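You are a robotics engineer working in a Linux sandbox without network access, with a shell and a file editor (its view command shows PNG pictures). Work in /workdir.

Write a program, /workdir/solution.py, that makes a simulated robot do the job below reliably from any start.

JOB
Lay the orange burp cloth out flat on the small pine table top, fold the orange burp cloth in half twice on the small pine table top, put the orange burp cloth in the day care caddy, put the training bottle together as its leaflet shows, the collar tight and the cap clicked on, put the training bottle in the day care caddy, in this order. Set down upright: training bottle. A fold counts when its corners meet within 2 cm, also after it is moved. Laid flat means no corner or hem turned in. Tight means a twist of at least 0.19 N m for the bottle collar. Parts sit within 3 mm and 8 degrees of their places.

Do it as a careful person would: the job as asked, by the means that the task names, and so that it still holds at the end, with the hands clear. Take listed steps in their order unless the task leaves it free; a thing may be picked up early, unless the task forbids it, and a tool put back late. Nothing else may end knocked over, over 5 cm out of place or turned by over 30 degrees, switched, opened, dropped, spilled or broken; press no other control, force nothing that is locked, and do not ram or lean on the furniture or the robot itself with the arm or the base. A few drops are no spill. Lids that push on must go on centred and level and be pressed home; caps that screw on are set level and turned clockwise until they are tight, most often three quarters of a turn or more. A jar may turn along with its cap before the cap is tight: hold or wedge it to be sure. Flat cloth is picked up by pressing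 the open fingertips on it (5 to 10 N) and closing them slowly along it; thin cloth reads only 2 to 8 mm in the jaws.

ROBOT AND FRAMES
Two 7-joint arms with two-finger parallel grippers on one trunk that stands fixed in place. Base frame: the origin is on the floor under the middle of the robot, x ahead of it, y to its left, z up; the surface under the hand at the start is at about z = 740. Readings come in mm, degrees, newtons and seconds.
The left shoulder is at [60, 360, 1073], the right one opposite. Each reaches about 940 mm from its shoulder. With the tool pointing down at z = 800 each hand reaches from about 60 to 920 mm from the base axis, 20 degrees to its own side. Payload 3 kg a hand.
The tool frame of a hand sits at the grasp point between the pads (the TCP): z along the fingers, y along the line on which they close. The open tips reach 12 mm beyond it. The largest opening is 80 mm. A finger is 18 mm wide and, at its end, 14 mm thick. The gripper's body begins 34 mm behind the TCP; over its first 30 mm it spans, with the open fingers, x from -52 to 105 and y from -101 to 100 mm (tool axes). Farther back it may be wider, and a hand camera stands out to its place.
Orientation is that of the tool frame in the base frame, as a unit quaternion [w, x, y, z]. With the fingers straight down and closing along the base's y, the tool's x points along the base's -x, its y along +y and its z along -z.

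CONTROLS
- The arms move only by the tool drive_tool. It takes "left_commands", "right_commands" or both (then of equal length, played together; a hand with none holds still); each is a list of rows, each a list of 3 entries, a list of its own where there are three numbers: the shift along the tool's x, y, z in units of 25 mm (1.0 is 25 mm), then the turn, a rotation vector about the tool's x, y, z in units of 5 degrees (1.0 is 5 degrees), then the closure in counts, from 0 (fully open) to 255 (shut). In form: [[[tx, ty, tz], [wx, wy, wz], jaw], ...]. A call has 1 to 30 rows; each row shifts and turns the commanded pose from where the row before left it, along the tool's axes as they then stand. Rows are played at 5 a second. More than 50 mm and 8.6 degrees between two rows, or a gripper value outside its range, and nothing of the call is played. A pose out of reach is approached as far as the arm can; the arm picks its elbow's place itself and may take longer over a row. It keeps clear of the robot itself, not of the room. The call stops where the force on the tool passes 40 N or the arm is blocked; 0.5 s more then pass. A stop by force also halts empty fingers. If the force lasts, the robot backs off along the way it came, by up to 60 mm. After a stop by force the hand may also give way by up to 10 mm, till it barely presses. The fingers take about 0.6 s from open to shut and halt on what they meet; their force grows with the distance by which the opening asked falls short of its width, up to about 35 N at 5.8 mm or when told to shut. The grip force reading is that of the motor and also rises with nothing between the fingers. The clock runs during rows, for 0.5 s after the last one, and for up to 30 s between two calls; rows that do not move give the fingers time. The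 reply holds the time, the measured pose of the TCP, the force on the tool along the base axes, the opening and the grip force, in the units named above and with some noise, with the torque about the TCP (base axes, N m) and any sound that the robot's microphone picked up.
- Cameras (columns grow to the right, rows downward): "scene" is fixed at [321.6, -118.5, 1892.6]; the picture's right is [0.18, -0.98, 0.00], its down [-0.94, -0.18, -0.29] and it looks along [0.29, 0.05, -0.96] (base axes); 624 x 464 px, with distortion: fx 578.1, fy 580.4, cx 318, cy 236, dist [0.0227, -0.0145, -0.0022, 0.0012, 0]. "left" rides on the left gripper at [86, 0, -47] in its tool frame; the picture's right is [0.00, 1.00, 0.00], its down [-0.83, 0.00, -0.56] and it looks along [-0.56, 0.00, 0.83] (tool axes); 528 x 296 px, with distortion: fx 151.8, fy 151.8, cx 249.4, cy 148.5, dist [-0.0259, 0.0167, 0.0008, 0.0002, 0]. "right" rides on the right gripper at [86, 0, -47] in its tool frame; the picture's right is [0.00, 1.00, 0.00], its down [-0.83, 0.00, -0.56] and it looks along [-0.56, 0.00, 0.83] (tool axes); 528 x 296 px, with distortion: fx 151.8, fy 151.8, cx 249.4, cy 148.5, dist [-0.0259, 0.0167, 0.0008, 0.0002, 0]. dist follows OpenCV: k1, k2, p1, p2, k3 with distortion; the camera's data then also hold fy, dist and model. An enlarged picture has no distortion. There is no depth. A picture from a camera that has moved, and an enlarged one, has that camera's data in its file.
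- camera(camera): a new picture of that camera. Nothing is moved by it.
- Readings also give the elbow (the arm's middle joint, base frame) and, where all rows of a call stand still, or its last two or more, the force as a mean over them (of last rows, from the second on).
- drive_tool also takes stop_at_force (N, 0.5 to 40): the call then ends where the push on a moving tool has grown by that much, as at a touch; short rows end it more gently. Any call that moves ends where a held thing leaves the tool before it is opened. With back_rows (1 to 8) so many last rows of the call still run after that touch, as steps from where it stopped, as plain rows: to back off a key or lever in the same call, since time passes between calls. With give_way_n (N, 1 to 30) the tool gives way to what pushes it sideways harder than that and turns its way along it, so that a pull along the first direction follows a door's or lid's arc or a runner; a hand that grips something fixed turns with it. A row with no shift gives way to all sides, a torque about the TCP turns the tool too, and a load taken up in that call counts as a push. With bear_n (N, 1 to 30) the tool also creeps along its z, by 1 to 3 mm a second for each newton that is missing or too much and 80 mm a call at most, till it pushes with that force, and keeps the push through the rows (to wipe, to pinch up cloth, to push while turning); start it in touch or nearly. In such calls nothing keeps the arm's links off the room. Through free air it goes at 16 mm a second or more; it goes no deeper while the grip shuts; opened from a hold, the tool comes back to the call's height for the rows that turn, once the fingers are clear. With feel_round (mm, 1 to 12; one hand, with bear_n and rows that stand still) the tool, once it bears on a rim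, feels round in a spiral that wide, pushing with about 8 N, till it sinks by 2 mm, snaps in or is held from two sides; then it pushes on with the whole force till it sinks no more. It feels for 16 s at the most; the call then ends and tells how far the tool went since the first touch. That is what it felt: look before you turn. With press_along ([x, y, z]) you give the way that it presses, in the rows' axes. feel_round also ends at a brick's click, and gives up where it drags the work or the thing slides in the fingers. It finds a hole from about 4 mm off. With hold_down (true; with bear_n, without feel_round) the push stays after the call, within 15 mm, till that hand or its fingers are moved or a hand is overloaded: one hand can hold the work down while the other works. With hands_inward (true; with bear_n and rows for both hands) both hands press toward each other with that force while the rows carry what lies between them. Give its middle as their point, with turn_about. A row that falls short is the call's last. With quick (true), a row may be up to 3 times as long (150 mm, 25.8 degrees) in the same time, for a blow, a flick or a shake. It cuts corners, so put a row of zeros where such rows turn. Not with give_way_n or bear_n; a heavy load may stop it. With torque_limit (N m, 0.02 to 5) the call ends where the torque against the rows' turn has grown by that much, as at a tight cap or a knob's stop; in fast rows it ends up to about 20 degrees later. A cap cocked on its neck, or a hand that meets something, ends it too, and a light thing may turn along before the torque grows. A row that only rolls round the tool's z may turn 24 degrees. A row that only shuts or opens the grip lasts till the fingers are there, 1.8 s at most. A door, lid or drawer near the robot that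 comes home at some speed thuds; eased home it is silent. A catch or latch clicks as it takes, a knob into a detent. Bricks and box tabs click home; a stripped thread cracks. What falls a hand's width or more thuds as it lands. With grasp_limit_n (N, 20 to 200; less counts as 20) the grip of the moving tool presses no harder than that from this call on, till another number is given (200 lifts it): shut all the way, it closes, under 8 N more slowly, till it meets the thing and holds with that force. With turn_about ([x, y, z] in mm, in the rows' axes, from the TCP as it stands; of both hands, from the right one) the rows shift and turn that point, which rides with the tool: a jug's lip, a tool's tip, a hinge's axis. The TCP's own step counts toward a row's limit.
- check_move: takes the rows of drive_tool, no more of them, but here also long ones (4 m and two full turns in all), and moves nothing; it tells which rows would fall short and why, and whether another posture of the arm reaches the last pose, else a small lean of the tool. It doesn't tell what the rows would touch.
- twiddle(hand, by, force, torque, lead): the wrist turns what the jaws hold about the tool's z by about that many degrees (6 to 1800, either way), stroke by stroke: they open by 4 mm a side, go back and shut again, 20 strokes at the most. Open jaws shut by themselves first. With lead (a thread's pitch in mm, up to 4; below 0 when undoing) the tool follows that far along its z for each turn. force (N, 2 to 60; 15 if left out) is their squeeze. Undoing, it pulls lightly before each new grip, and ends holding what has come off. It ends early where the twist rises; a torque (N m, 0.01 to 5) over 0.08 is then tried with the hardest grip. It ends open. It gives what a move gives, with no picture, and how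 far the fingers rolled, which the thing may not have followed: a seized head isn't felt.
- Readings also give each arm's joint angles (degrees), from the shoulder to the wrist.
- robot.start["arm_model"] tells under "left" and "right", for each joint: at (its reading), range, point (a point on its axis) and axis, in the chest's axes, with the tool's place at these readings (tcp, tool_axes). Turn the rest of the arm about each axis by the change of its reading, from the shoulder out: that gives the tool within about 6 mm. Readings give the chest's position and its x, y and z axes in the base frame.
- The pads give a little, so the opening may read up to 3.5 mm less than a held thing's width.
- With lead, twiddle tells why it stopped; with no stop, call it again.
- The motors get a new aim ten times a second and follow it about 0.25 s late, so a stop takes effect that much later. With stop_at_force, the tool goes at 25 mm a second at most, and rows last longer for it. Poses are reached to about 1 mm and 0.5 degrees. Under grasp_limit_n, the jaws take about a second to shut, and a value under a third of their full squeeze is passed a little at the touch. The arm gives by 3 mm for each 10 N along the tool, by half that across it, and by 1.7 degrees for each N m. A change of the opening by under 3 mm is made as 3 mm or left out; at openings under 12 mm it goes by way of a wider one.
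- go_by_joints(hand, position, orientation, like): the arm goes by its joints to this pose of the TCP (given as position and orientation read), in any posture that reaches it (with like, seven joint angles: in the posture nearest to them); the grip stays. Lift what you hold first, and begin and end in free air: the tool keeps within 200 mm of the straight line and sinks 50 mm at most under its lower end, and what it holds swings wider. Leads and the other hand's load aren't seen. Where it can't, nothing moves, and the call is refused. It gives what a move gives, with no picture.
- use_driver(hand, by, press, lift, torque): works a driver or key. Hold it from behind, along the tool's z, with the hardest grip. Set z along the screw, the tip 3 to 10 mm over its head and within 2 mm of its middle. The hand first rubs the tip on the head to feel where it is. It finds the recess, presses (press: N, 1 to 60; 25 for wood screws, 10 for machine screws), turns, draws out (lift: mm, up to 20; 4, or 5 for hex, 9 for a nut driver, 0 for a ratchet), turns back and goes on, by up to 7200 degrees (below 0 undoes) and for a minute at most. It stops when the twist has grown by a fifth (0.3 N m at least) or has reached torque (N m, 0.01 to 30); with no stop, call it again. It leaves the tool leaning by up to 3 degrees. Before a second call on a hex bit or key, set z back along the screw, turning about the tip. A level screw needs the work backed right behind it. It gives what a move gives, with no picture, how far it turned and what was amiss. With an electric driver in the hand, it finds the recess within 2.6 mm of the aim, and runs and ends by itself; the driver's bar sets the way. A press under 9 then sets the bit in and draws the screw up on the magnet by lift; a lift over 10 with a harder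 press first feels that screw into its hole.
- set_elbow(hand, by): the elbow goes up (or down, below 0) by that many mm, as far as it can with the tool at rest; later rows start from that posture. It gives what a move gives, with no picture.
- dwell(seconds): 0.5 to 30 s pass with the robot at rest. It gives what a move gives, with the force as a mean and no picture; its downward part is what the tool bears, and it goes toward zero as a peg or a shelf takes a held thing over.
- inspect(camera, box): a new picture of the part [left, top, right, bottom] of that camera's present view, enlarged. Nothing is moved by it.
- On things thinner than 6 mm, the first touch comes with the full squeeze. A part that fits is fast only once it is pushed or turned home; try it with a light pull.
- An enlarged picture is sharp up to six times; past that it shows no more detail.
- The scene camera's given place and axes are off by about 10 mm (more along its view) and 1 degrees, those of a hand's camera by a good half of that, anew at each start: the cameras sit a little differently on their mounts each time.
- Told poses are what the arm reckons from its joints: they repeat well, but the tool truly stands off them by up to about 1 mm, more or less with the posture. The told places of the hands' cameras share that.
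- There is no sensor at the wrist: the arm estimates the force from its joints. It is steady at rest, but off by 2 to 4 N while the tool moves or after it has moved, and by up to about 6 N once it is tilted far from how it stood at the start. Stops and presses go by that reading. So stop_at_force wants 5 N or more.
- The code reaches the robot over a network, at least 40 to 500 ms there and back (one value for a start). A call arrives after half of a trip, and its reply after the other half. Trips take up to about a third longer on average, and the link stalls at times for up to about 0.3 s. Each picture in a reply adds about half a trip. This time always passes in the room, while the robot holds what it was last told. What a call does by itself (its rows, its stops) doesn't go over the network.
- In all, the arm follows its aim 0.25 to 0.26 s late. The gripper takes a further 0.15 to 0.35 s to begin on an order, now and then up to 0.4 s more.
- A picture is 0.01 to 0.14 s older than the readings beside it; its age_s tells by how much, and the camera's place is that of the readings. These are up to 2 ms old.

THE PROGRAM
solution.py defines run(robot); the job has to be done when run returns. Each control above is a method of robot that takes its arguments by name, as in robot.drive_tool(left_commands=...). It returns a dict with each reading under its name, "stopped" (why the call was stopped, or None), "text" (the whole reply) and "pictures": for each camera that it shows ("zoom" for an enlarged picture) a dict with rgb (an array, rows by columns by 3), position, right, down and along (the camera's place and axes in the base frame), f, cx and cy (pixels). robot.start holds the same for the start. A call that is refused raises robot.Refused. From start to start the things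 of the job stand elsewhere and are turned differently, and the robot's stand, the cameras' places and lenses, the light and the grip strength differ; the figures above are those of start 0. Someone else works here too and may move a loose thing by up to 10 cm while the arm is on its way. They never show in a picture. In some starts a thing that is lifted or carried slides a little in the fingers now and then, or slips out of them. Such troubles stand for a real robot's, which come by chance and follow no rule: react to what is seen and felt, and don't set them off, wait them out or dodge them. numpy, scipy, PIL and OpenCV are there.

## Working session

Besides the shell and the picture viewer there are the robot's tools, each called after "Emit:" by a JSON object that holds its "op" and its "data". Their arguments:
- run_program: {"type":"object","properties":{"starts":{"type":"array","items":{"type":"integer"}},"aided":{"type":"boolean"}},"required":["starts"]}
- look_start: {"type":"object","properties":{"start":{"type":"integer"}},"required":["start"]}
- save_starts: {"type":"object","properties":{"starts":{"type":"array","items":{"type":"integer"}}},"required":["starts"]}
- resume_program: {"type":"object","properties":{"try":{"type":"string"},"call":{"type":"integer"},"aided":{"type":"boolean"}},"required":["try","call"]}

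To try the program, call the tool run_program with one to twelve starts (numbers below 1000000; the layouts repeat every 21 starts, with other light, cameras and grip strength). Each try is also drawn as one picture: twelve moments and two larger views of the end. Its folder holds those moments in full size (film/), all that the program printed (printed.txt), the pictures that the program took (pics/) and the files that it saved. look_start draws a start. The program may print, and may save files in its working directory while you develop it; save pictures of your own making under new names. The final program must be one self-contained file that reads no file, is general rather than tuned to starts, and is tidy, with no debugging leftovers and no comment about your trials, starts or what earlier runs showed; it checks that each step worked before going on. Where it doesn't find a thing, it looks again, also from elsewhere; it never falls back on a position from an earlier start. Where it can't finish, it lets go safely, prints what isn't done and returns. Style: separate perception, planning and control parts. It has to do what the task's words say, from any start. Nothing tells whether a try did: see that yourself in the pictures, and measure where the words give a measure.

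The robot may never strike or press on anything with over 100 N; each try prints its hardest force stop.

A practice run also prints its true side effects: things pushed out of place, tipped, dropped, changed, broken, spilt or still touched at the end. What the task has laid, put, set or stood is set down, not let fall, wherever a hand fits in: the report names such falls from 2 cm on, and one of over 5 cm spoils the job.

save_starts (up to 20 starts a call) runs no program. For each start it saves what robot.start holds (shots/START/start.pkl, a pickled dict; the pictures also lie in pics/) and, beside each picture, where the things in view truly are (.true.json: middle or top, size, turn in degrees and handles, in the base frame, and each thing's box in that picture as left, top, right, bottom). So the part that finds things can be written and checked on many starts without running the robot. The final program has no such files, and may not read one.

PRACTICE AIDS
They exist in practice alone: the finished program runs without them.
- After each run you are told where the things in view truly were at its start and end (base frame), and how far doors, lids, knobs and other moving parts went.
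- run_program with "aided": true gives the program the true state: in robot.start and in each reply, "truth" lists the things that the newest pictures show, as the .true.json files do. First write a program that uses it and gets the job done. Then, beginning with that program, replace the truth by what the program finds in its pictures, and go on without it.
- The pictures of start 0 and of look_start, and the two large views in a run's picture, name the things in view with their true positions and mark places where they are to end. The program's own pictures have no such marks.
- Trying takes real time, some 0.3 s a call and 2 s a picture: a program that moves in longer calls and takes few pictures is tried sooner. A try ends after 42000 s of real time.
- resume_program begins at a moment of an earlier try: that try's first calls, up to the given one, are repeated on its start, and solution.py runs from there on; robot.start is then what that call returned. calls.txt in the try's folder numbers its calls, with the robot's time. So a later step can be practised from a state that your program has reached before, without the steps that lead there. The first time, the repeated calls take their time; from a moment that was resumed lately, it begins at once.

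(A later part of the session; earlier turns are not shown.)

```bash
cd /workdir && cat src/50_planning.py src/60_station.py
```

```text
# ======================================================================================
# Planning
# ======================================================================================

NEAREST, FARTHEST, YAW_RANGE = 225.0, 700.0, 157.0
SAFE_Z, CROSSING_Z, HOVER_Z, ON_CLOTH_Z = 1090.0, 950.0, 850.0, 753.0
CARRY_HEIGHT = 14.0
PITCHES = (0, 7, -7, 14, -14, 20, -20, 27, 34)
REST = {LEFT: pose((400, 380), SAFE_Z, -90), RIGHT: pose((570, -320), SAFE_Z, 90)}


@dataclass(frozen=True)
class Grip:
    """How a part is held: the TCP's height over its base, its width there, and the opening before the hold."""
    height: float
    width: float
    opening: float


GRIPS = {BOTTLE: Grip(92, 41.5, 66), BAND: Grip(23, 64, 80), RING: Grip(13.5, 59, 78), VENT: Grip(27, 22, 42),
         NIPPLE: Grip(35.5, 10.5, 40), COLLAR: Grip(22, 52.5, 72), CAP: Grip(28, 46, 66), WHOLE: Grip(124, 51, 72)}


def stretch(hand, hand_pose):
    """The distance from the shoulder to the wrist."""
    along = tool_axes(hand_pose)[:, 2]
    flange = hand_pose[:3] - 207 * along - SHOULDER[hand]
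    return np.linalg.norm(flange - 88 * unit(flange - (flange @ along) * along))


def in_reach(hand, *poses, nearest=NEAREST):
    return all(nearest <= stretch(hand, p) <= FARTHEST and abs(p[3] - middle_yaw(hand, p)) <= YAW_RANGE + 0.1
               for p in poses)


def within_yaw_range(hand, hand_pose):
    middle = middle_yaw(hand, hand_pose)
    return pose(hand_pose, hand_pose[2], np.clip(hand_pose[3], middle - YAW_RANGE, middle + YAW_RANGE), hand_pose[4:])


def plan_lookout(hand, camera_xy, distance, yaw, tilt):
    """The pose for a view from straight over camera_xy, or of the same spot from as near as the arm reaches."""
    outward = unit(np.asarray(camera_xy) - SHOULDER[hand][:2])
    for offset in np.outer(sorted(range(-400, 300, 10), key=abs), outward):
        squint = np.degrees(np.arctan(offset @ heading(yaw) / distance))
        goal = within_yaw_range(hand, camera_over([*(camera_xy + offset), TABLE_Z], distance, yaw, tilt + squint))
        if NEAREST <= stretch(hand, goal) <= FARTHEST - 10:
            return goal
    raise Trouble("a place on the table is out of the cameras' reach")


def between(start, goal, step=25.0, turn=10.0):
    """Poses along the straight way from start to goal, without start."""
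    change = goal - start
    count = int(np.ceil(max(np.linalg.norm(change[:3]) / step, (abs(change[3]) + np.hypot(*change[4:])) / turn, 1)))
    return [start + change * i / count for i in range(1, count + 1)]


def hand_boxes(opening, load=None):
    """The hand, and the part that it holds, as boxes in the tool's axes: (low corner, high corner)."""
    half = opening / 2
    boxes = [((-9, -half - 14, -12), (9, half + 14, TIP)), ((-11, -half - 34, -34), (11, half + 34, -12)),
             ((-32, -101, -100), (32, 101, -34)), ((-52, -45, -100), (110, 45, -34)), ((-60, -60, -300), (60, 60, -100))]
    if load:
        boxes.append(((-load.span, -load.span, GRIPS[load].height - load.height),
                      (load.span, load.span, GRIPS[load].height)))
    return np.array(boxes, float)


def clearance(points, poses, boxes):
    """The least distance between the obstacle points and the hand's boxes at any of the poses."""
    least = np.inf
    for hand_pose in poses:
        near = points[np.linalg.norm(points[:, :2] - hand_pose[:2], axis=1) < 220]
        local = ((near - hand_pose[:3]) @ tool_axes(hand_pose))[:, None]
        gaps = np.maximum(np.maximum(boxes[:, 0] - local, local - boxes[:, 1]), 0)
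        least = min(least, np.linalg.norm(gaps, axis=2).min(initial=np.inf))
    return least


def first_clear(hand, ways, points, boxes):
    """The first of the ways, each a list of poses, that is within reach and clear of the obstacle points, or None."""
    for way in ways:
        track = [way[0], *(p for a, b in zip(way, way[1:]) for p in between(a, b))]
        if in_reach(hand, *way, nearest=190.0) and clearance(points, track, boxes) > 4:
            return way
    return None


@dataclass
class Scene:
    """Where things are: places holds the parts that stand on the table, fitted those that are on the bottle."""
    table: Box
    caddy: Box
    leaflet: Box
    places: dict
    fitted: tuple = ()
    handles: float = 0.0

    @property
    def stack_top(self):
        return max([TABLE_Z + BOTTLE.height] + [SEAT_Z[part] + part.height for part in self.fitted if part is not RING])

    def marks(self, part):
        """The parts, with their base heights, by which a thing that stands on the table is best seen."""
        on_it = self.fitted if part in (BOTTLE, WHOLE) else ()
        return [(mark, SEAT_Z[mark]) for mark in (BAND, RING) if mark in on_it] or [(part, TABLE_Z)]

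    def ring_z(self, part):
        """The height of the handle ring if it is, or is on, that part."""
        return dict(self.marks(part)).get(RING)

    @property
    def front(self):
        return self.table.low[0]

    def could_stand(self, part, xy):
        """Rules out places where the leaflet would be taken for the bottle, or the collar for the cap."""
        free = self.leaflet.distance(xy) > 10
        if part is CAP and COLLAR in self.places:
            free &= np.linalg.norm(xy - self.places[COLLAR], axis=-1) > 18
        return free

    def obstacles(self, without=()):
        """Points on everything that a hand could run into."""
        line = np.linspace(-1, 1, 23)
        rim = np.concatenate([self.caddy.point(a, b) for a, b in ((line, 1), (line, -1), (1, line), (-1, line))])
        layers = [(rim, CADDY_RIM_Z), (rim, TABLE_Z + 30)]
        layers += [(self.leaflet.point(depth, line), TABLE_Z + LEAFLET_HEIGHT * (1 - abs(depth)))
                   for depth in np.linspace(-1, 0.4, 15)]
        next_door = np.c_[self.table.centre[0] + line * TABLE_SIZE[0] / 2, np.full(len(line), self.table.high[1])]
        layers += [(next_door + [0, aside], TABLE_Z + 36) for aside in (35, 70, 105)]
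        layers += [(next_door[14:] + [0, 125], TABLE_Z + height) for height in range(60, 280, 40)]
        circle = heading(np.arange(0.0, 360.0, 20.0)).T
        for part, place in self.places.items():
            if part in without:
                continue
            layers += [(place + radius * circle, TABLE_Z + height) for radius, height in part.profile]
            if part in (BOTTLE, WHOLE):
                layers += [(place + 30 * circle, z) for z in np.linspace(TABLE_Z + 20, self.stack_top, 6)]
            if self.ring_z(part):
                layers += [(place + np.outer([-radius, radius], heading(self.handles)), self.ring_z(part) + height)
                           for radius, height in ((42, 6), (55, 16), (58, 34))]
        return np.concatenate([np.c_[xy, np.full(len(xy), z)] for xy, z in layers])


def drawn_in(hand, hand_pose):
    """The pose, shifted level toward the shoulder as far as it lies beyond the arm's reach."""
    inward = unit(SHOULDER[hand][:2] - hand_pose[:2])
    for _ in range(3):
        hand_pose = shifted(hand_pose, *(max(0.0, stretch(hand, hand_pose) - FARTHEST) * inward))
    return hand_pose


def plan_route(scene, hand, start, goal, boxes, without=()):
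    """Waypoints up or down, across and on to goal: as low as is clear, if need be by the lane before the leaflet."""
    points, clear_x = scene.obstacles(without), scene.leaflet.low[0] - 130
    low, high = sorted((start[2], goal[2]))
    usual, top = np.clip(CROSSING_Z, low, high), max(high, SAFE_Z)
    for z in [*np.arange(usual, top, 20.0), top]:
        first, last = (drawn_in(hand, pose(p, z, p[3], p[4:])) for p in (start, goal))
        detour = [shifted(p, dx=min(0.0, clear_x - p[0])) for p in (first, last)]
        for way in ([first, last], [first, *detour, last]):
            if clearance(points, [p for a, b in zip(way, way[1:]) for p in between(a, b)], boxes) > 10:
                return [*way, goal]
    return [first, last, goal]


def plan_low_carry(scene, hand, start, goal, boxes, load):
    """Waypoints that keep a held part just over the bare table as far as they can, so that a slip does little harm."""
    points, end = scene.obstacles([load]), pose(goal, start[2], goal[3], goal[4:])
    aside = heading(bearing(end - start) + 90.0)
    options = [(3 * np.linalg.norm((end - start)[:2]) - 50, [])]

    def is_clear(p):
        return (in_reach(hand, p, nearest=190.0) and scene.table.distance(p[:2]) < -10
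                and clearance(points, [shifted(p, dz=-CARRY_HEIGHT)], boxes) > 8)

    for share, offset in product((0.5, 0.2, 0.8), range(-160, 161, 40)):
        corner = shifted(start + share * (end - start), *(offset * aside))
        first_leg = between(start, corner, 15.0)
        track = list(takewhile(is_clear, first_leg + between(corner, end, 15.0)))
        if track:
            way = [corner] * bool(offset and len(track) > len(first_leg)) + track[-1:]
            options.append((3 * np.linalg.norm((end - track[-1])[:2]) + 0.5 * abs(offset), way))
    return min(options, key=lambda option: option[0])[1]


def gripping(place, z, yaw, pitch):
    """A pose whose wrist leans about the jaw axis only, so that an upright part stays upright at any yaw."""
    return pose(place, z, yaw, pitch * heading(yaw))


def plan_grasp(scene, hand, part, place, near_yaw, pitches=PITCHES, handles=None):
    """The pose in which to take a part from place, or to leave it there, and its clearance; None if out of reach."""
    points, boxes = scene.obstacles([part]), hand_boxes(GRIPS[part].opening)
    z, options = TABLE_Z + GRIPS[part].height, []
    for pitch in pitches:
        for yaw in middle_yaw(hand, place) + np.arange(-150.0, 151.0, 10.0):
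            grasp = gripping(place, z + 0.15 * abs(pitch), yaw, pitch)
            askew = 0.0 if handles is None else abs(wrap(yaw - handles, period=180.0))
            if askew <= 35 and in_reach(hand, grasp, shifted(grasp, dz=100), nearest=190.0):
                room = clearance(points, [grasp, shifted(grasp, dz=40)], boxes)
                cost = -min(room, 8) * 3 - min(room, 25) + abs(pitch) + 0.02 * abs(yaw - near_yaw) + 0.1 * askew
                options.append((cost, grasp, room))
        if options and pitch == 0 and min(options, key=lambda option: option[0])[2] > 8:
            break
    return min(options, key=lambda option: option[0])[1:] if options else None


def plan_flat_cloth(scene):
    """Where the cloth is to lie flat: square to the table, between the caddy, the leaflet and the front edge."""
    x = min(max(540.0, scene.front + 170), scene.leaflet.low[0] - CLOTH_SIZE[0] / 2 - 50)
    return Box(np.array([x, scene.caddy.high[1] + 42 + CLOTH_SIZE[1] / 2]), CLOTH_SIZE)


def cloth_zone_gap(scene, part, places):
    """How far a part at these places stays clear of all that the cloth and the hands sweep while folding."""
    flat = plan_flat_cloth(scene)
    low, high = np.array([scene.front - 100, flat.low[1]]), flat.high + 14
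    gap = Box((low + high) / 2, high - low).distance(places)
    if part is not BOTTLE:
        return gap - part.span - 4
    camera_lane = Box(np.array([flat.centre[0] + 20, flat.high[1]]), np.array([250.0, 190.0]))
    return np.minimum(gap - 85, camera_lane.distance(places) - part.span - 8)


def free_places(scene, part):
    """Places on the left half of the table with the room that a part would have there."""
    grid = Grid(scene.table.low + [45, 420], scene.table.high - [100, 35], 10.0)
    places = grid.xy.reshape(-1, 2)
    room = scene.leaflet.distance(places) - 110
    for other, place in scene.places.items():
        if other is not part:
            room = np.minimum(room, np.linalg.norm(places - place, axis=1) - other.span - part.span - 30 * (other is BOTTLE))
    distance = np.linalg.norm(places - SHOULDER[LEFT][:2], axis=1)
    easy = (distance > 315) & (distance < 760)
    return places[easy], room[easy]


def plan_parking(scene, part, keep_cloth_zone=True):
    """A free place for a part, near to where it stands."""
    places, room = free_places(scene, part)
    if keep_cloth_zone:
        room = np.where(cloth_zone_gap(scene, part, places) > 5, room, -np.inf)
    way = np.linalg.norm(places - scene.places[part], axis=1)
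    best = np.argmax(np.minimum(room, 40) - 0.04 * way)
    if room[best] < 5:
        raise Trouble(f"there is no room to set the {part.name} aside")
    return places[best]


def plan_bench(scene):
    """Where the bottle is put together: clear of everything and within easy reach of both hands."""
    places, room = free_places(scene, BOTTLE)
    wanted = np.array([max(scene.front + 110, 460.0), 0.0])
    return places[np.argmax(np.minimum(room, 70) - 0.2 * np.linalg.norm(places - wanted, axis=1))]


def plan_corner_pull(scene, hand, cloth, flat, index):
    """Where a hand's shut fingertips press on a corner and where they slide it; None if there is no room for that."""
    side = 1 if hand == LEFT else -1
    ends = [(c[index], unit(c[(index + 2) % 4] - c[index])) for c in (cloth.corners, flat.corners)]
    aside, back = np.array([0.0, -side]), unit(SHOULDER[hand][:2] - cloth.corners[index])
    leans = [np.zeros(2)] + [angle * way for angle in (8, 16, 22) for way in (aside, back, unit(aside + back))]
    choices = sorted(product(range(28, 70, 4), leans, (90, 45, 135, 0, -45)),
                     key=lambda choice: 2 * choice[0] + np.linalg.norm(choice[1]) + 20 * (choice[2] < 0))
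    ways = ([pose(corner + inset * inward, ON_CLOTH_Z + 0.15 * np.linalg.norm(lean), -side * yaw, lean)
             for corner, inward in ends] for inset, lean, yaw in choices)
    return first_clear(hand, ways, scene.obstacles(), hand_boxes(0.0))


def plan_spreading(scene, cloth, flat):
    """The next pull, hand -> way, on the diagonal that needs it most; by one hand if there is no room for two."""
    misses = np.linalg.norm(cloth.corners - flat.corners, axis=1)
    for right, left in sorted(((0, 2), (1, 3)), key=lambda pair: (
            np.linalg.norm(cloth.corners[pair[0]] - cloth.corners[pair[1]]) - misses[[*pair]].max())):
        ways = {hand: way for hand, index in ((LEFT, left), (RIGHT, right))
                if (way := plan_corner_pull(scene, hand, cloth, flat, index))}
        wrists = [way[0][:3] - 200 * tool_axes(way[0])[:, 2] for way in ways.values()]
        if len(ways) == 2 and np.linalg.norm(wrists[0] - wrists[1]) > 270:
            return ways
        for hand, (start, goal) in ways.items():
            if (goal - start)[:2] @ unit(start[:2] - cloth.corners.mean(0)) > 25:
                return {hand: [start, goal]}
    raise Trouble("there is no room for the hands at the cloth's corners")


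def plan_first_fold(scene, cloth):
    """For each hand, the pinch on the cloth's middle line, then the way that lays both halves down together."""
    middles = {RIGHT: cloth.corners[:2].mean(0), LEFT: cloth.corners[2:].mean(0)}
    across = unit(middles[LEFT] - middles[RIGHT])
    along, points, ways = turned(across, -90.0), scene.obstacles(), {}
    stations = ((0, 0), (0, 135), (-130, 135), (-130, 118), (-80, 98), (30, 30), (70, 11), (100, 19))
    for hand, outward in ((LEFT, across), (RIGHT, -across)):
        options = ([pose(middles[hand] + (ahead - 3) * along - inset * outward, ON_CLOTH_Z + 0.15 * lean + up,
                         bearing(-outward), -lean * outward) for ahead, up in stations]
                   for inset in (16, 24, 32) for lean in (0, 8, 16, 22))
        ways[hand] = first_clear(hand, options, points, hand_boxes(48.0))
        if ways[hand] is None:
            raise Trouble(f"there is no room for the {hand} hand at the cloth")
    return ways


def scooping(tip, roll, opening=0.0):
    """The pose, jaws along x and wrist leaning back by roll, that has the near finger's inner tip at tip."""
    result = pose(tip, tip[2], 90.0, (-roll, 0.0))
    result[:3] += tool_axes(result) @ [0.0, -opening / 2, -TIP]
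    return result


def plan_scoop(front, y, roll):
    """Places for the near fingertip: down before the table, in under the overhanging hems, up onto the top."""
    depth = FULL_OPENING * np.sin(np.radians(roll)) - 5
    stations = ((-39, 80), (-39, 0), (-35, -0.55 * depth), (-23, -0.83 * depth), (-7, -depth), (-4, -5), (0, 4),
                (7.5, 5))
    return [np.array([front + ahead, y, TABLE_Z + up]) for ahead, up in stations]


def plan_edge_place(scene):
    """The y at which the cloth is scooped off the front edge: clear of the caddy and not too near the shoulder."""
    for y in np.arange(max(scene.caddy.high[1] + 135, -110.0), 0.0, 10.0):
        if stretch(RIGHT, scooping(plan_scoop(scene.front, y - 15, 25.0)[0], 25.0, FULL_OPENING)) > 215:
            break
    return y


def plan_second_fold(held, goal):
    """The way on which the scooped hems roll over from the fingertips' place held to goal."""
    return [scooping(held + [15, 0, 31], 10), scooping(held + [60, 0, 52], -8), scooping(held + [130, 0, 52], -15),
            scooping(goal + [-50, 0, 23], 0), scooping(goal, 0)]


def plan_laying_in(caddy, hanging):
    """The way that lays the cloth, which hangs that far from the fingertips, along the far half of the caddy."""
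    first = CADDY_SIZE[0] / 2 - CADDY_WALL - 30
    last = first - hanging - 15
    stations = ((first, 254), (first, hanging + 8), (first - 25, hanging - 15), (last + 20, 46), (last, 14),
                (last - 40, 14))
    return [pose(caddy.centre + turned([along, 16.0], caddy.yaw), CADDY_FLOOR_Z + up + TIP, 90 + caddy.yaw)
            for along, up in stations]


def plan_standing_in(caddy, cloth):
    """The pose in which the right hand leaves the bottle in the caddy, between its near wall and the cloth."""
    wall = CADDY_WALL - CADDY_SIZE[0] / 2
    hems = turned(cloth.outline - caddy.centre, -caddy.yaw)[:, 0].min()
    place = caddy.centre + turned([np.clip((wall + hems) / 2, wall + 44, wall + 62), 0.0], caddy.yaw)
    for pitch in (0, 7, 14, 20):
        release = gripping(place, CADDY_FLOOR_Z + GRIPS[WHOLE].height + 0.15 * pitch, 0.0, pitch)
        if in_reach(RIGHT, release, shifted(release, dz=100)):
            break
    return release


# ======================================================================================
# The job: looking around and moving about
# ======================================================================================

class Station:
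    """The robot at its table, with what it knows of the scene."""

    def __init__(self, robot):
        self.arms = Arms(robot)
        self.eyes = Eyes(robot, self.arms)
        self.scene = None
        self.load = {LEFT: None, RIGHT: None}

    def travel(self, hand, goal, opening=None, step=40.0):
        """Takes a hand to goal past everything on the table."""
        load, start = self.load[hand], self.arms.pose(hand)
        boxes = hand_boxes(max(self.arms.opening(hand), opening or 0.0), load)
        route = []
        if load and start[2] < TABLE_Z + GRIPS[load].height + 2 * CARRY_HEIGHT:
            route = plan_low_carry(self.scene, hand, start, goal, boxes, load)
        route += plan_route(self.scene, hand, [start, *route][-1], goal, boxes, [load])
        if opening is not None:
            self.arms.asked_opening[hand] = opening
        for waypoint in route[:-1]:
            if not self.arms.is_at({hand: waypoint}, 3.0):
                if hand == RIGHT:
                    self.arms.straighten_right_arm()
                self.arms.move(hand, waypoint, step=step)
        if hand == RIGHT:
            self.arms.straighten_right_arm()
        self.arms.move(hand, goal, step=step)

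    def rest(self, *hands):
        for hand in hands:
            if np.linalg.norm(self.arms.pose(hand) - REST[hand]) > 10:
                self.travel(hand, REST[hand])

    def look_down(self, hand, camera_xy, distance, yaw, tilt, *window):
        self.travel(hand, plan_lookout(hand, camera_xy, distance, yaw, tilt), FULL_OPENING)
        return self.eyes.look(hand, *window)

    def calibrate(self):
        """Learns both hand cameras; returns the views taken for that."""
        hands, pictures = {LEFT: 210.0, RIGHT: -190.0}, {LEFT: [], RIGHT: []}
        self.arms.move_together({hand: pose(self.arms.pose(hand), SAFE_Z) for hand in hands})
        for yaw, tilt in ((0, 22), (-55, 22), (0, 0), (55, 22)):
            self.arms.move_together({hand: camera_over([470.0, y, TABLE_Z], 390.0, yaw, tilt)
                                     for hand, y in hands.items()}, rest=1)
            for hand in hands:
                pictures[hand].append(self.eyes.picture(hand))
        return [view for hand in hands for view in self.eyes.calibrate(hand, pictures[hand])]

    def survey(self):
        views = self.calibrate()
        self.arms.move(LEFT, REST[LEFT])
        table = self.search("table", find_table, views, [(540, -100), (400, 0)], 390.0, 15.0)
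        x, y = max(table.low[0] + 130, 440.0), table.centre[1]
        leaflet = self.search("leaflet", lambda seen: find_leaflet(seen[-1:], table), [],
                              [(x, y), (x + 60, y + 60), (x, y - 80)], 390.0, 0.0)
        self.scene = Scene(table, Box(table.centre, np.zeros(2)), leaflet, {})
        self.locate_caddy()
        self.rest(RIGHT)
        self.locate_parts(PARTS)

    def search(self, name, finder, views, lookouts, distance, tilt):
        """Runs finder on the views at hand, then with more that the right hand takes from high up."""
        for lookout in [None] * bool(views) + lookouts:
            if lookout is not None:
                self.arms.try_move({RIGHT: [camera_over([*lookout, TABLE_Z], distance, 0.0, tilt)]}, rest=1)
                views = views + [self.eyes.look(RIGHT)]
            found = finder(views)
            if found is not None:
                return found
        raise Trouble(f"the {name} was not found")

    def locate_caddy(self):
        table = self.scene.table
        for along, across in ((200, 170), (140, 260), (260, 240)):
            view = self.look_down(RIGHT, np.maximum(table.low + [along, across], [480, -420]), 390.0, 0.0, 22.0)
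            caddy = find_caddy([view], table)
            if caddy is not None:
                self.scene.caddy = caddy
                return
        raise Trouble("the caddy was not found")

    def look_into_caddy(self):
        """The cloth as it lies in the caddy."""
        caddy = self.scene.caddy
        for along in (0.3, 0.0, 0.5):
            view = self.look_down(RIGHT, caddy.point(along, 0), 300.0, 90.0, 22.0, caddy.centre, CADDY_SIZE / 2 + 10)
            cloth = find_cloth(view, caddy.centre, CADDY_SIZE / 2 + 10, {}, CADDY_FLOOR_Z + 6)
            if cloth is not None and caddy.distance(cloth.outline).max() < 0:
                return cloth
        raise Trouble("the cloth does not lie in the caddy")

    def locate_parts(self, parts):
        """Finds upright parts on the table with the left hand's camera, from more sides while one is missing."""
        table, missing = self.scene.table, list(parts)
        low, high = table.low + [0, 250], table.high + [-60, 10]
        for lookouts in (((170, -170), (340, -170)), ((120, -20), (400, -40)), ((150, -400), (300, -380))):
            views = [self.look_down(LEFT, (table.low[0] + along, table.high[1] + across), 400.0, -90.0, 20.0,
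                                    (table.low[0] + along, table.high[1] + across + 5), np.array([280, 240]))
                     for along, across in lookouts]
            for part in list(missing):
                if self.note_part(views, part, low, high, 0.3):
                    missing.remove(part)
            if not missing:
                return
        raise Trouble(f"the {missing[0].name} was not found standing on the table")

    def note_part(self, views, part, low, high, least):
        """Notes where a part stands if the views show it well enough between these corners; returns whether they do."""
        scene, marks = self.scene, self.scene.marks(part)
        place, score = find_upright(views, marks, low, high, allowed=lambda xy: scene.could_stand(part, xy))
        against_white = part is BOTTLE and place[1] > scene.table.high[1] - 50
        if score < (0.6 * least if against_white or marks[0][0] is not part else least):
            return False
        scene.places[part] = place
        if scene.ring_z(part):
            scene.handles = find_handles(views, place, scene.ring_z(part))
        return True

    def sight(self, hand, part):
        """Looks from where the hand is at the place of a part; returns whether it stands there, and notes just where."""
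        place = self.scene.places[part]
        view = self.eyes.look(hand, place, 62.0, (TABLE_Z, TABLE_Z + part.height))
        return self.note_part([view], part, place - 20, place + 21, 0.3)

    def touch_down(self, hand, lowest, force=5.0, step=1.5):
        """Lowers a hand till it touches something or its TCP is at lowest; returns whether it touched."""
        here = self.arms.pose(hand)
        goal = pose(here, lowest, here[3], here[4:])
        return self.arms.try_move({hand: [goal]}, step=step, stop_at_force=force) is not None

    def lift(self, hands, by, step=30.0):
        """Takes the push off slowly, then goes straight up."""
        poses = {hand: self.arms.pose(hand) for hand in hands}
        self.arms.try_move({hand: [shifted(p, dz=10)] for hand, p in poses.items()}, step=5.0)
        self.arms.try_move({hand: [shifted(p, dz=by)] for hand, p in poses.items()}, step=step)

    def let_go(self):
        """Sets down whatever the hands hold and takes them clear."""
        for hand in (LEFT, RIGHT):
            with suppress(Trouble):
                if self.arms.asked_opening[hand] == 0 and self.arms.opening(hand) > 0.6:
                    self.touch_down(hand, TABLE_Z + TIP + 5, force=6.0, step=5.0)
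                    self.arms.set_opening([hand], min(self.arms.opening(hand) + 20, FULL_OPENING))
            with suppress(Trouble):
                self.load[hand] = None
                self.lift([hand], max(10.0, 980.0 - self.arms.pose(hand)[2]))
                if self.scene:
                    self.rest(hand)
```

```bash
cd /workdir && cat src/80_bottle.py src/90_run.py
```

```text
# ======================================================================================
# The job: the bottle
# ======================================================================================

RELEASE_Z = {BAND: 782.5, RING: 817.5, VENT: 828.0, NIPPLE: 842.0, COLLAR: 830.0, CAP: 848.0}
TIGHT_Z = 855.7


class BottleWork:
    """Moves the bottle's parts with the left hand, puts them together, and packs the bottle with the right."""

    def __init__(self, station):
        self.station, self.arms, self.eyes, self.scene = station, station.arms, station.eyes, station.scene

    # ---------------------------------------------------------------- taking and leaving parts

    def handles_on(self, part):
        return self.scene.handles if self.scene.ring_z(part) else None

    def hover_over(self, hand, part, pitches):
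        """Brings the open hand over a part, looks again till the part is where it was thought; returns the grasp."""
        scene = self.scene
        for _ in range(5):
            place, handles = scene.places[part], scene.handles
            plan = plan_grasp(scene, hand, part, place, self.arms.pose(hand)[3], pitches, self.handles_on(part))
            if plan is None or plan[1] < 1:
                raise Trouble(f"the {part.name} cannot be reached")
            grasp = plan[0]
            self.station.travel(hand, shifted(grasp, dz=100), GRIPS[part].opening)
            if not self.station.sight(hand, part):
                self.station.locate_parts([part])
            elif np.linalg.norm(scene.places[part] - place) < 8 and abs(wrap(scene.handles - handles, 0, 180)) < 12:
                return pose(scene.places[part], grasp[2], grasp[3], grasp[4:])
        raise Trouble(f"the {part.name} could not be pinned down")

    def take(self, hand, part, pitches=PITCHES):
        """Picks a part off the table; returns the pose in which it was gripped."""
        grip = GRIPS[part]
        for _ in range(3):
            grasp = self.hover_over(hand, part, pitches)
            above = max(TABLE_Z + part.height + TIP + 4 - grasp[2], 10.0)
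            self.arms.move(hand, shifted(grasp, dz=above), step=25.0, tolerance=1.5)
            self.station.touch_down(hand, grasp[2], force=9.0, step=5.0)
            if self.arms.pose(hand)[2] < grasp[2] + 2.5:
                self.arms.set_opening([hand], 0.0, rows=3, grasp_limit_n=20)
                if abs(self.arms.opening(hand) - grip.width) < 4:
                    self.station.load[hand] = part
                    self.arms.move(hand, shifted(grasp, dz=CARRY_HEIGHT), step=7.0)
                    return grasp
            self.arms.set_opening([hand], grip.opening)
            self.station.lift([hand], 100)
        raise Trouble(f"the {part.name} could not be gripped")

    def offset_in_hand(self, view, part):
        """How far the held part seems to sit from its place between the fingers; raises Dropped if it is gone."""
        here, grip = self.arms.pose(LEFT), GRIPS[part]
        seen, score = find_upright([view], [(part, here[2] - grip.height)], here[:2] - 24, here[:2] + 25, WHOLE_PICTURE)
        if self.arms.opening(LEFT) < 0.6 * grip.width:
            raise Dropped(f"the {part.name} slipped out of the hand")
        return np.linalg.norm(seen - here[:2]) if score > 0.1 else np.inf

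    def set_down(self, part, place, pitch, handles):
        """Stands the held part on the table; handles is the bearing of the ring's handles less the hand's yaw."""
        plan = plan_grasp(self.scene, LEFT, part, place, self.arms.pose(LEFT)[3], [pitch])
        if plan is None:
            raise Trouble(f"there is no way to set the {part.name} down")
        self.station.travel(LEFT, shifted(plan[0], dz=CARRY_HEIGHT), step=20.0)
        self.station.touch_down(LEFT, plan[0][2] + 0.3, force=6.0, step=2.5)
        self.arms.set_opening([LEFT], GRIPS[part].opening)
        self.station.load[LEFT] = None
        self.scene.places[part] = place
        if part is RING:
            self.scene.handles = plan[0][3] + handles
        self.station.lift([LEFT], 100)

    def find_dropped(self, hand, part):
        self.station.load[hand] = None
        self.arms.set_opening([hand], FULL_OPENING)
        self.station.lift([hand], 60)
        self.station.rest(RIGHT)
        self.station.locate_parts([part])

    def shift(self, part, choose_place):
        """Moves a part to the place that choose_place gives, and sees that it stands there."""
        for _ in range(4):
            try:
                grasp = self.take(LEFT, part)
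                self.set_down(part, choose_place(), grasp[4:] @ heading(grasp[3]), self.scene.handles - grasp[3])
                if self.station.sight(LEFT, part):
                    return
            except Dropped:
                pass
            self.find_dropped(LEFT, part)
        raise Trouble(f"the {part.name} could not be moved")

    def clear_cloth_zone(self):
        for part in sorted(PARTS, key=lambda p: -p.height):
            if cloth_zone_gap(self.scene, part, self.scene.places[part]) < 0:
                self.shift(part, lambda: plan_parking(self.scene, part))
        self.station.rest(LEFT)

    # ---------------------------------------------------------------- putting the bottle together

    def look_at_bottle(self):
        """Notes where the bottle stands under the hand; returns the view, or None if it is not there."""
        place = self.scene.places[BOTTLE]
        view = self.eyes.look(LEFT, place, 45.0, (TABLE_Z, self.arms.pose(LEFT)[2] + 10))
        return view if self.station.note_part([view], BOTTLE, place - 20, place + 21, 0.3) else None

    def bring_over_bottle(self, part, yaw):
        """Carries the held part over the bottle; returns the pose there, or None if either of them has moved."""
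        z = self.scene.stack_top + 22 + GRIPS[part].height
        for _ in range(3):
            place = self.scene.places[BOTTLE]
            self.station.travel(LEFT, pose(place, z, yaw), step=30.0)
            view = self.look_at_bottle()
            if view is None or self.offset_in_hand(view, part) > 2.5:
                return None
            if np.linalg.norm(self.scene.places[BOTTLE] - place) < 6:
                return pose(self.scene.places[BOTTLE], z, yaw)
        return None

    def lower_onto_bottle(self, part, over):
        """Lowers the held part to its seat, trying a little aside where it catches; returns whether it got there."""
        z, start_z = RELEASE_Z[part] + GRIPS[part].height, over[2] - 16
        for radius, angle in [(0.0, 0.0), *product((1.2, 2.2), (0, 180, 60, 240, 120, 300))]:
            self.arms.move(LEFT, pose(over[:2] + radius * heading(angle), start_z, over[3]), step=8.0, tolerance=1.0)
            if not self.station.touch_down(LEFT, z + 6, force=7.0, step=4.0):
                self.station.touch_down(LEFT, z, force=6.0, step=1.5)
            if self.arms.pose(LEFT)[2] < z + 2.5:
                return True
            self.arms.try_move({LEFT: [shifted(self.arms.pose(LEFT), dz=5)]}, step=5.0)
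            start_z = self.arms.pose(LEFT)[2]
        return False

    def look_from_above(self, yaw):
        """Looks at the bottle with the empty hand over it, and for it if it has been moved."""
        for _ in range(3):
            self.station.travel(LEFT, pose(self.scene.places[BOTTLE], self.scene.stack_top + 70, yaw))
            view = self.look_at_bottle()
            if view is not None:
                return view
            self.station.locate_parts([BOTTLE])
        raise Trouble("the bottle was not found")

    def sits_right(self, part):
        """Whether a part that was let go sits on the bottle's axis at the height of its seat."""
        view = self.look_from_above(middle_yaw(LEFT, self.scene.places[BOTTLE]))
        axis = self.scene.places[BOTTLE]
        seen, score = find_upright([view], [(part, SEAT_Z[part])], axis - 12, axis + 13)
        return score > 0.2 and np.linalg.norm(seen - axis) < 3.0

    def fit(self, part):
        """Takes a part from the table and puts it on the bottle."""
        grip = GRIPS[part]
        for _ in range(5):
            try:
                upright = plan_grasp(self.scene, LEFT, part, self.scene.places[part], 0.0, [0], self.handles_on(part))
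                if upright is None or upright[1] < 5:
                    self.shift(part, lambda: plan_parking(self.scene, part, keep_cloth_zone=False))
                grasp = self.take(LEFT, part, [0])
                handles = self.scene.handles - grasp[3]
                middle = middle_yaw(LEFT, self.scene.places[BOTTLE])
                over = self.bring_over_bottle(part, middle + (150.0 if part is COLLAR else 0.0))
                if over is not None and self.lower_onto_bottle(part, over):
                    break
                self.station.lift([LEFT], max(10.0, self.scene.stack_top + 22 + grip.height - self.arms.pose(LEFT)[2]))
                self.set_down(part, self.scene.places[part], 0.0, handles)
            except Dropped:
                self.find_dropped(LEFT, part)
            self.look_from_above(middle_yaw(LEFT, self.scene.places[BOTTLE]))
        else:
            raise Trouble(f"the {part.name} could not be put on the bottle")
        del self.scene.places[part]
        self.station.load[LEFT] = None
        if part is COLLAR:
            self.arms.hold([LEFT], 3, bear_n=10)
            self.roll(300.0, 12.0, bear_n=10)
            self.arms.hold([LEFT], 2, bear_n=3)
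        self.arms.set_opening([LEFT], grip.width + (7 if part is COLLAR else 16))
        self.scene.fitted += (part,)
        self.station.lift([LEFT], self.scene.stack_top + 30 - self.arms.pose(LEFT)[2])
        if part is COLLAR:
            self.screw_collar_tight()
        if part is CAP:
            self.press_cap_home()
        if not self.sits_right(part):
            raise Trouble(f"the {part.name} does not sit right on the bottle")

    def roll(self, degrees, per_row, **options):
        """Turns the left hand clockwise, seen from above; returns why it stopped, or None."""
        rows = int(np.ceil(degrees / per_row))
        return self.arms.drive({LEFT: [((0, 0, 0), (0, 0, degrees / rows), 0.0)] * rows}, **options)

    def screw_collar_tight(self):
        """Twists the collar by its boss under a 30 N press till the bottle turns along, which takes about 0.35 N m."""
        yaw = middle_yaw(LEFT, self.scene.places[BOTTLE]) + 75.0
        self.look_from_above(yaw)
        for _ in range(8):
            place, handles = self.scene.places[BOTTLE], self.scene.handles
            self.arms.asked_opening[LEFT] = 50.0
            self.arms.move(LEFT, pose(place, 884.0, yaw), step=20.0, tolerance=1.5)
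            self.station.touch_down(LEFT, TIGHT_Z + 7, force=7.0, step=5.0)
            self.arms.hold([LEFT], 3, bear_n=6)
            self.arms.set_opening([LEFT], 0.0, rows=2, grasp_limit_n=200)
            self.arms.hold([LEFT], 5, bear_n=30)
            stopped = self.roll(140.0, 5.0, bear_n=30, torque_limit=1.0)
            pressed, z = self.arms.readings["left_force"][2] > 24 and not stopped, self.arms.pose(LEFT)[2]
            self.arms.hold([LEFT], 3, bear_n=4)
            self.arms.set_opening([LEFT], 54.0)
            self.station.lift([LEFT], 40.0)
            self.look_from_above(yaw)
            if pressed and wrap(handles - self.scene.handles, 70.0, 180.0) > 25:
                if z > TIGHT_Z + 2.6:
                    raise Trouble("the collar has jammed on its thread")
                return
        raise Trouble("the collar did not come tight")

    def press_cap_home(self):
        """Presses on the cap with the shut fingertips till it clicks."""
        home = SEAT_Z[CAP] + CAP.height + TIP
        here = self.arms.pose(LEFT)
        self.arms.set_opening([LEFT], 0.0)
        self.arms.move(LEFT, pose(here, home + 14, here[3]), step=8.0)
        for force in (8, 18, 30, 30):
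            self.arms.hold([LEFT], 5, bear_n=force)
        clicked = self.arms.pose(LEFT)[2] < home + 2
        self.station.lift([LEFT], 50)
        if not clicked:
            raise Trouble("the cap did not click on")

    def assemble(self):
        self.station.rest(RIGHT)
        self.shift(BOTTLE, lambda: plan_bench(self.scene))
        for part in PARTS[1:]:
            self.fit(part)
        self.scene.places[WHOLE] = self.scene.places.pop(BOTTLE)

    # ---------------------------------------------------------------- packing it

    def pack(self):
        """Lifts the finished bottle by the foot of its cap and stands it in the caddy."""
        station = self.station
        for _ in range(3):
            station.rest(LEFT)
            station.locate_caddy()
            release = plan_standing_in(self.scene.caddy, station.look_into_caddy())
            try:
                self.take(RIGHT, WHOLE, [release[4]])
                station.travel(RIGHT, shifted(release, dz=CADDY_RIM_Z + 14 - CADDY_FLOOR_Z), step=20.0)
                self.arms.move(RIGHT, shifted(release, dz=30), step=12.0)
                station.touch_down(RIGHT, release[2] + 8, force=6.0, step=5.0)
                station.touch_down(RIGHT, release[2] - 4, force=5.0, step=1.5)
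                break
            except Dropped:
                self.find_dropped(RIGHT, WHOLE)
        else:
            raise Trouble("the bottle could not be carried to the caddy")
        self.arms.set_opening([RIGHT], GRIPS[WHOLE].opening)
        station.load[RIGHT] = None
        station.lift([RIGHT], 110)
        self.scene.places[WHOLE] = release[:2]
        if not station.sight(RIGHT, WHOLE):
            raise Trouble("the bottle does not stand upright in the caddy")


# ======================================================================================
# The job
# ======================================================================================

STEPS = ("lay the cloth out flat", "fold the cloth in half twice", "put the cloth in the caddy",
         "put the bottle together", "put the bottle in the caddy")


def do_job(station, done):
    """Does the steps in their order and adds each one to done once it has been seen to have worked."""
    station.survey()
    cloth, bottle = ClothWork(station), BottleWork(station)
    bottle.clear_cloth_zone()
    for step, action in zip(STEPS, (cloth.lay_flat, cloth.fold, cloth.pack, bottle.assemble, bottle.pack)):
        action()
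        done.append(step)
    station.rest(LEFT, RIGHT)


def run(robot):
    station, done = Station(robot), []
    try:
        do_job(station, done)
    except (Trouble, robot.Refused) as trouble:
        with suppress(robot.Refused):
            station.let_go()
        print(f"Stopped: {trouble}.")
    left = [step for step in STEPS if step not in done]
    print("Not done: " + "; ".join(left) + "." if left else "The job is done.")
```

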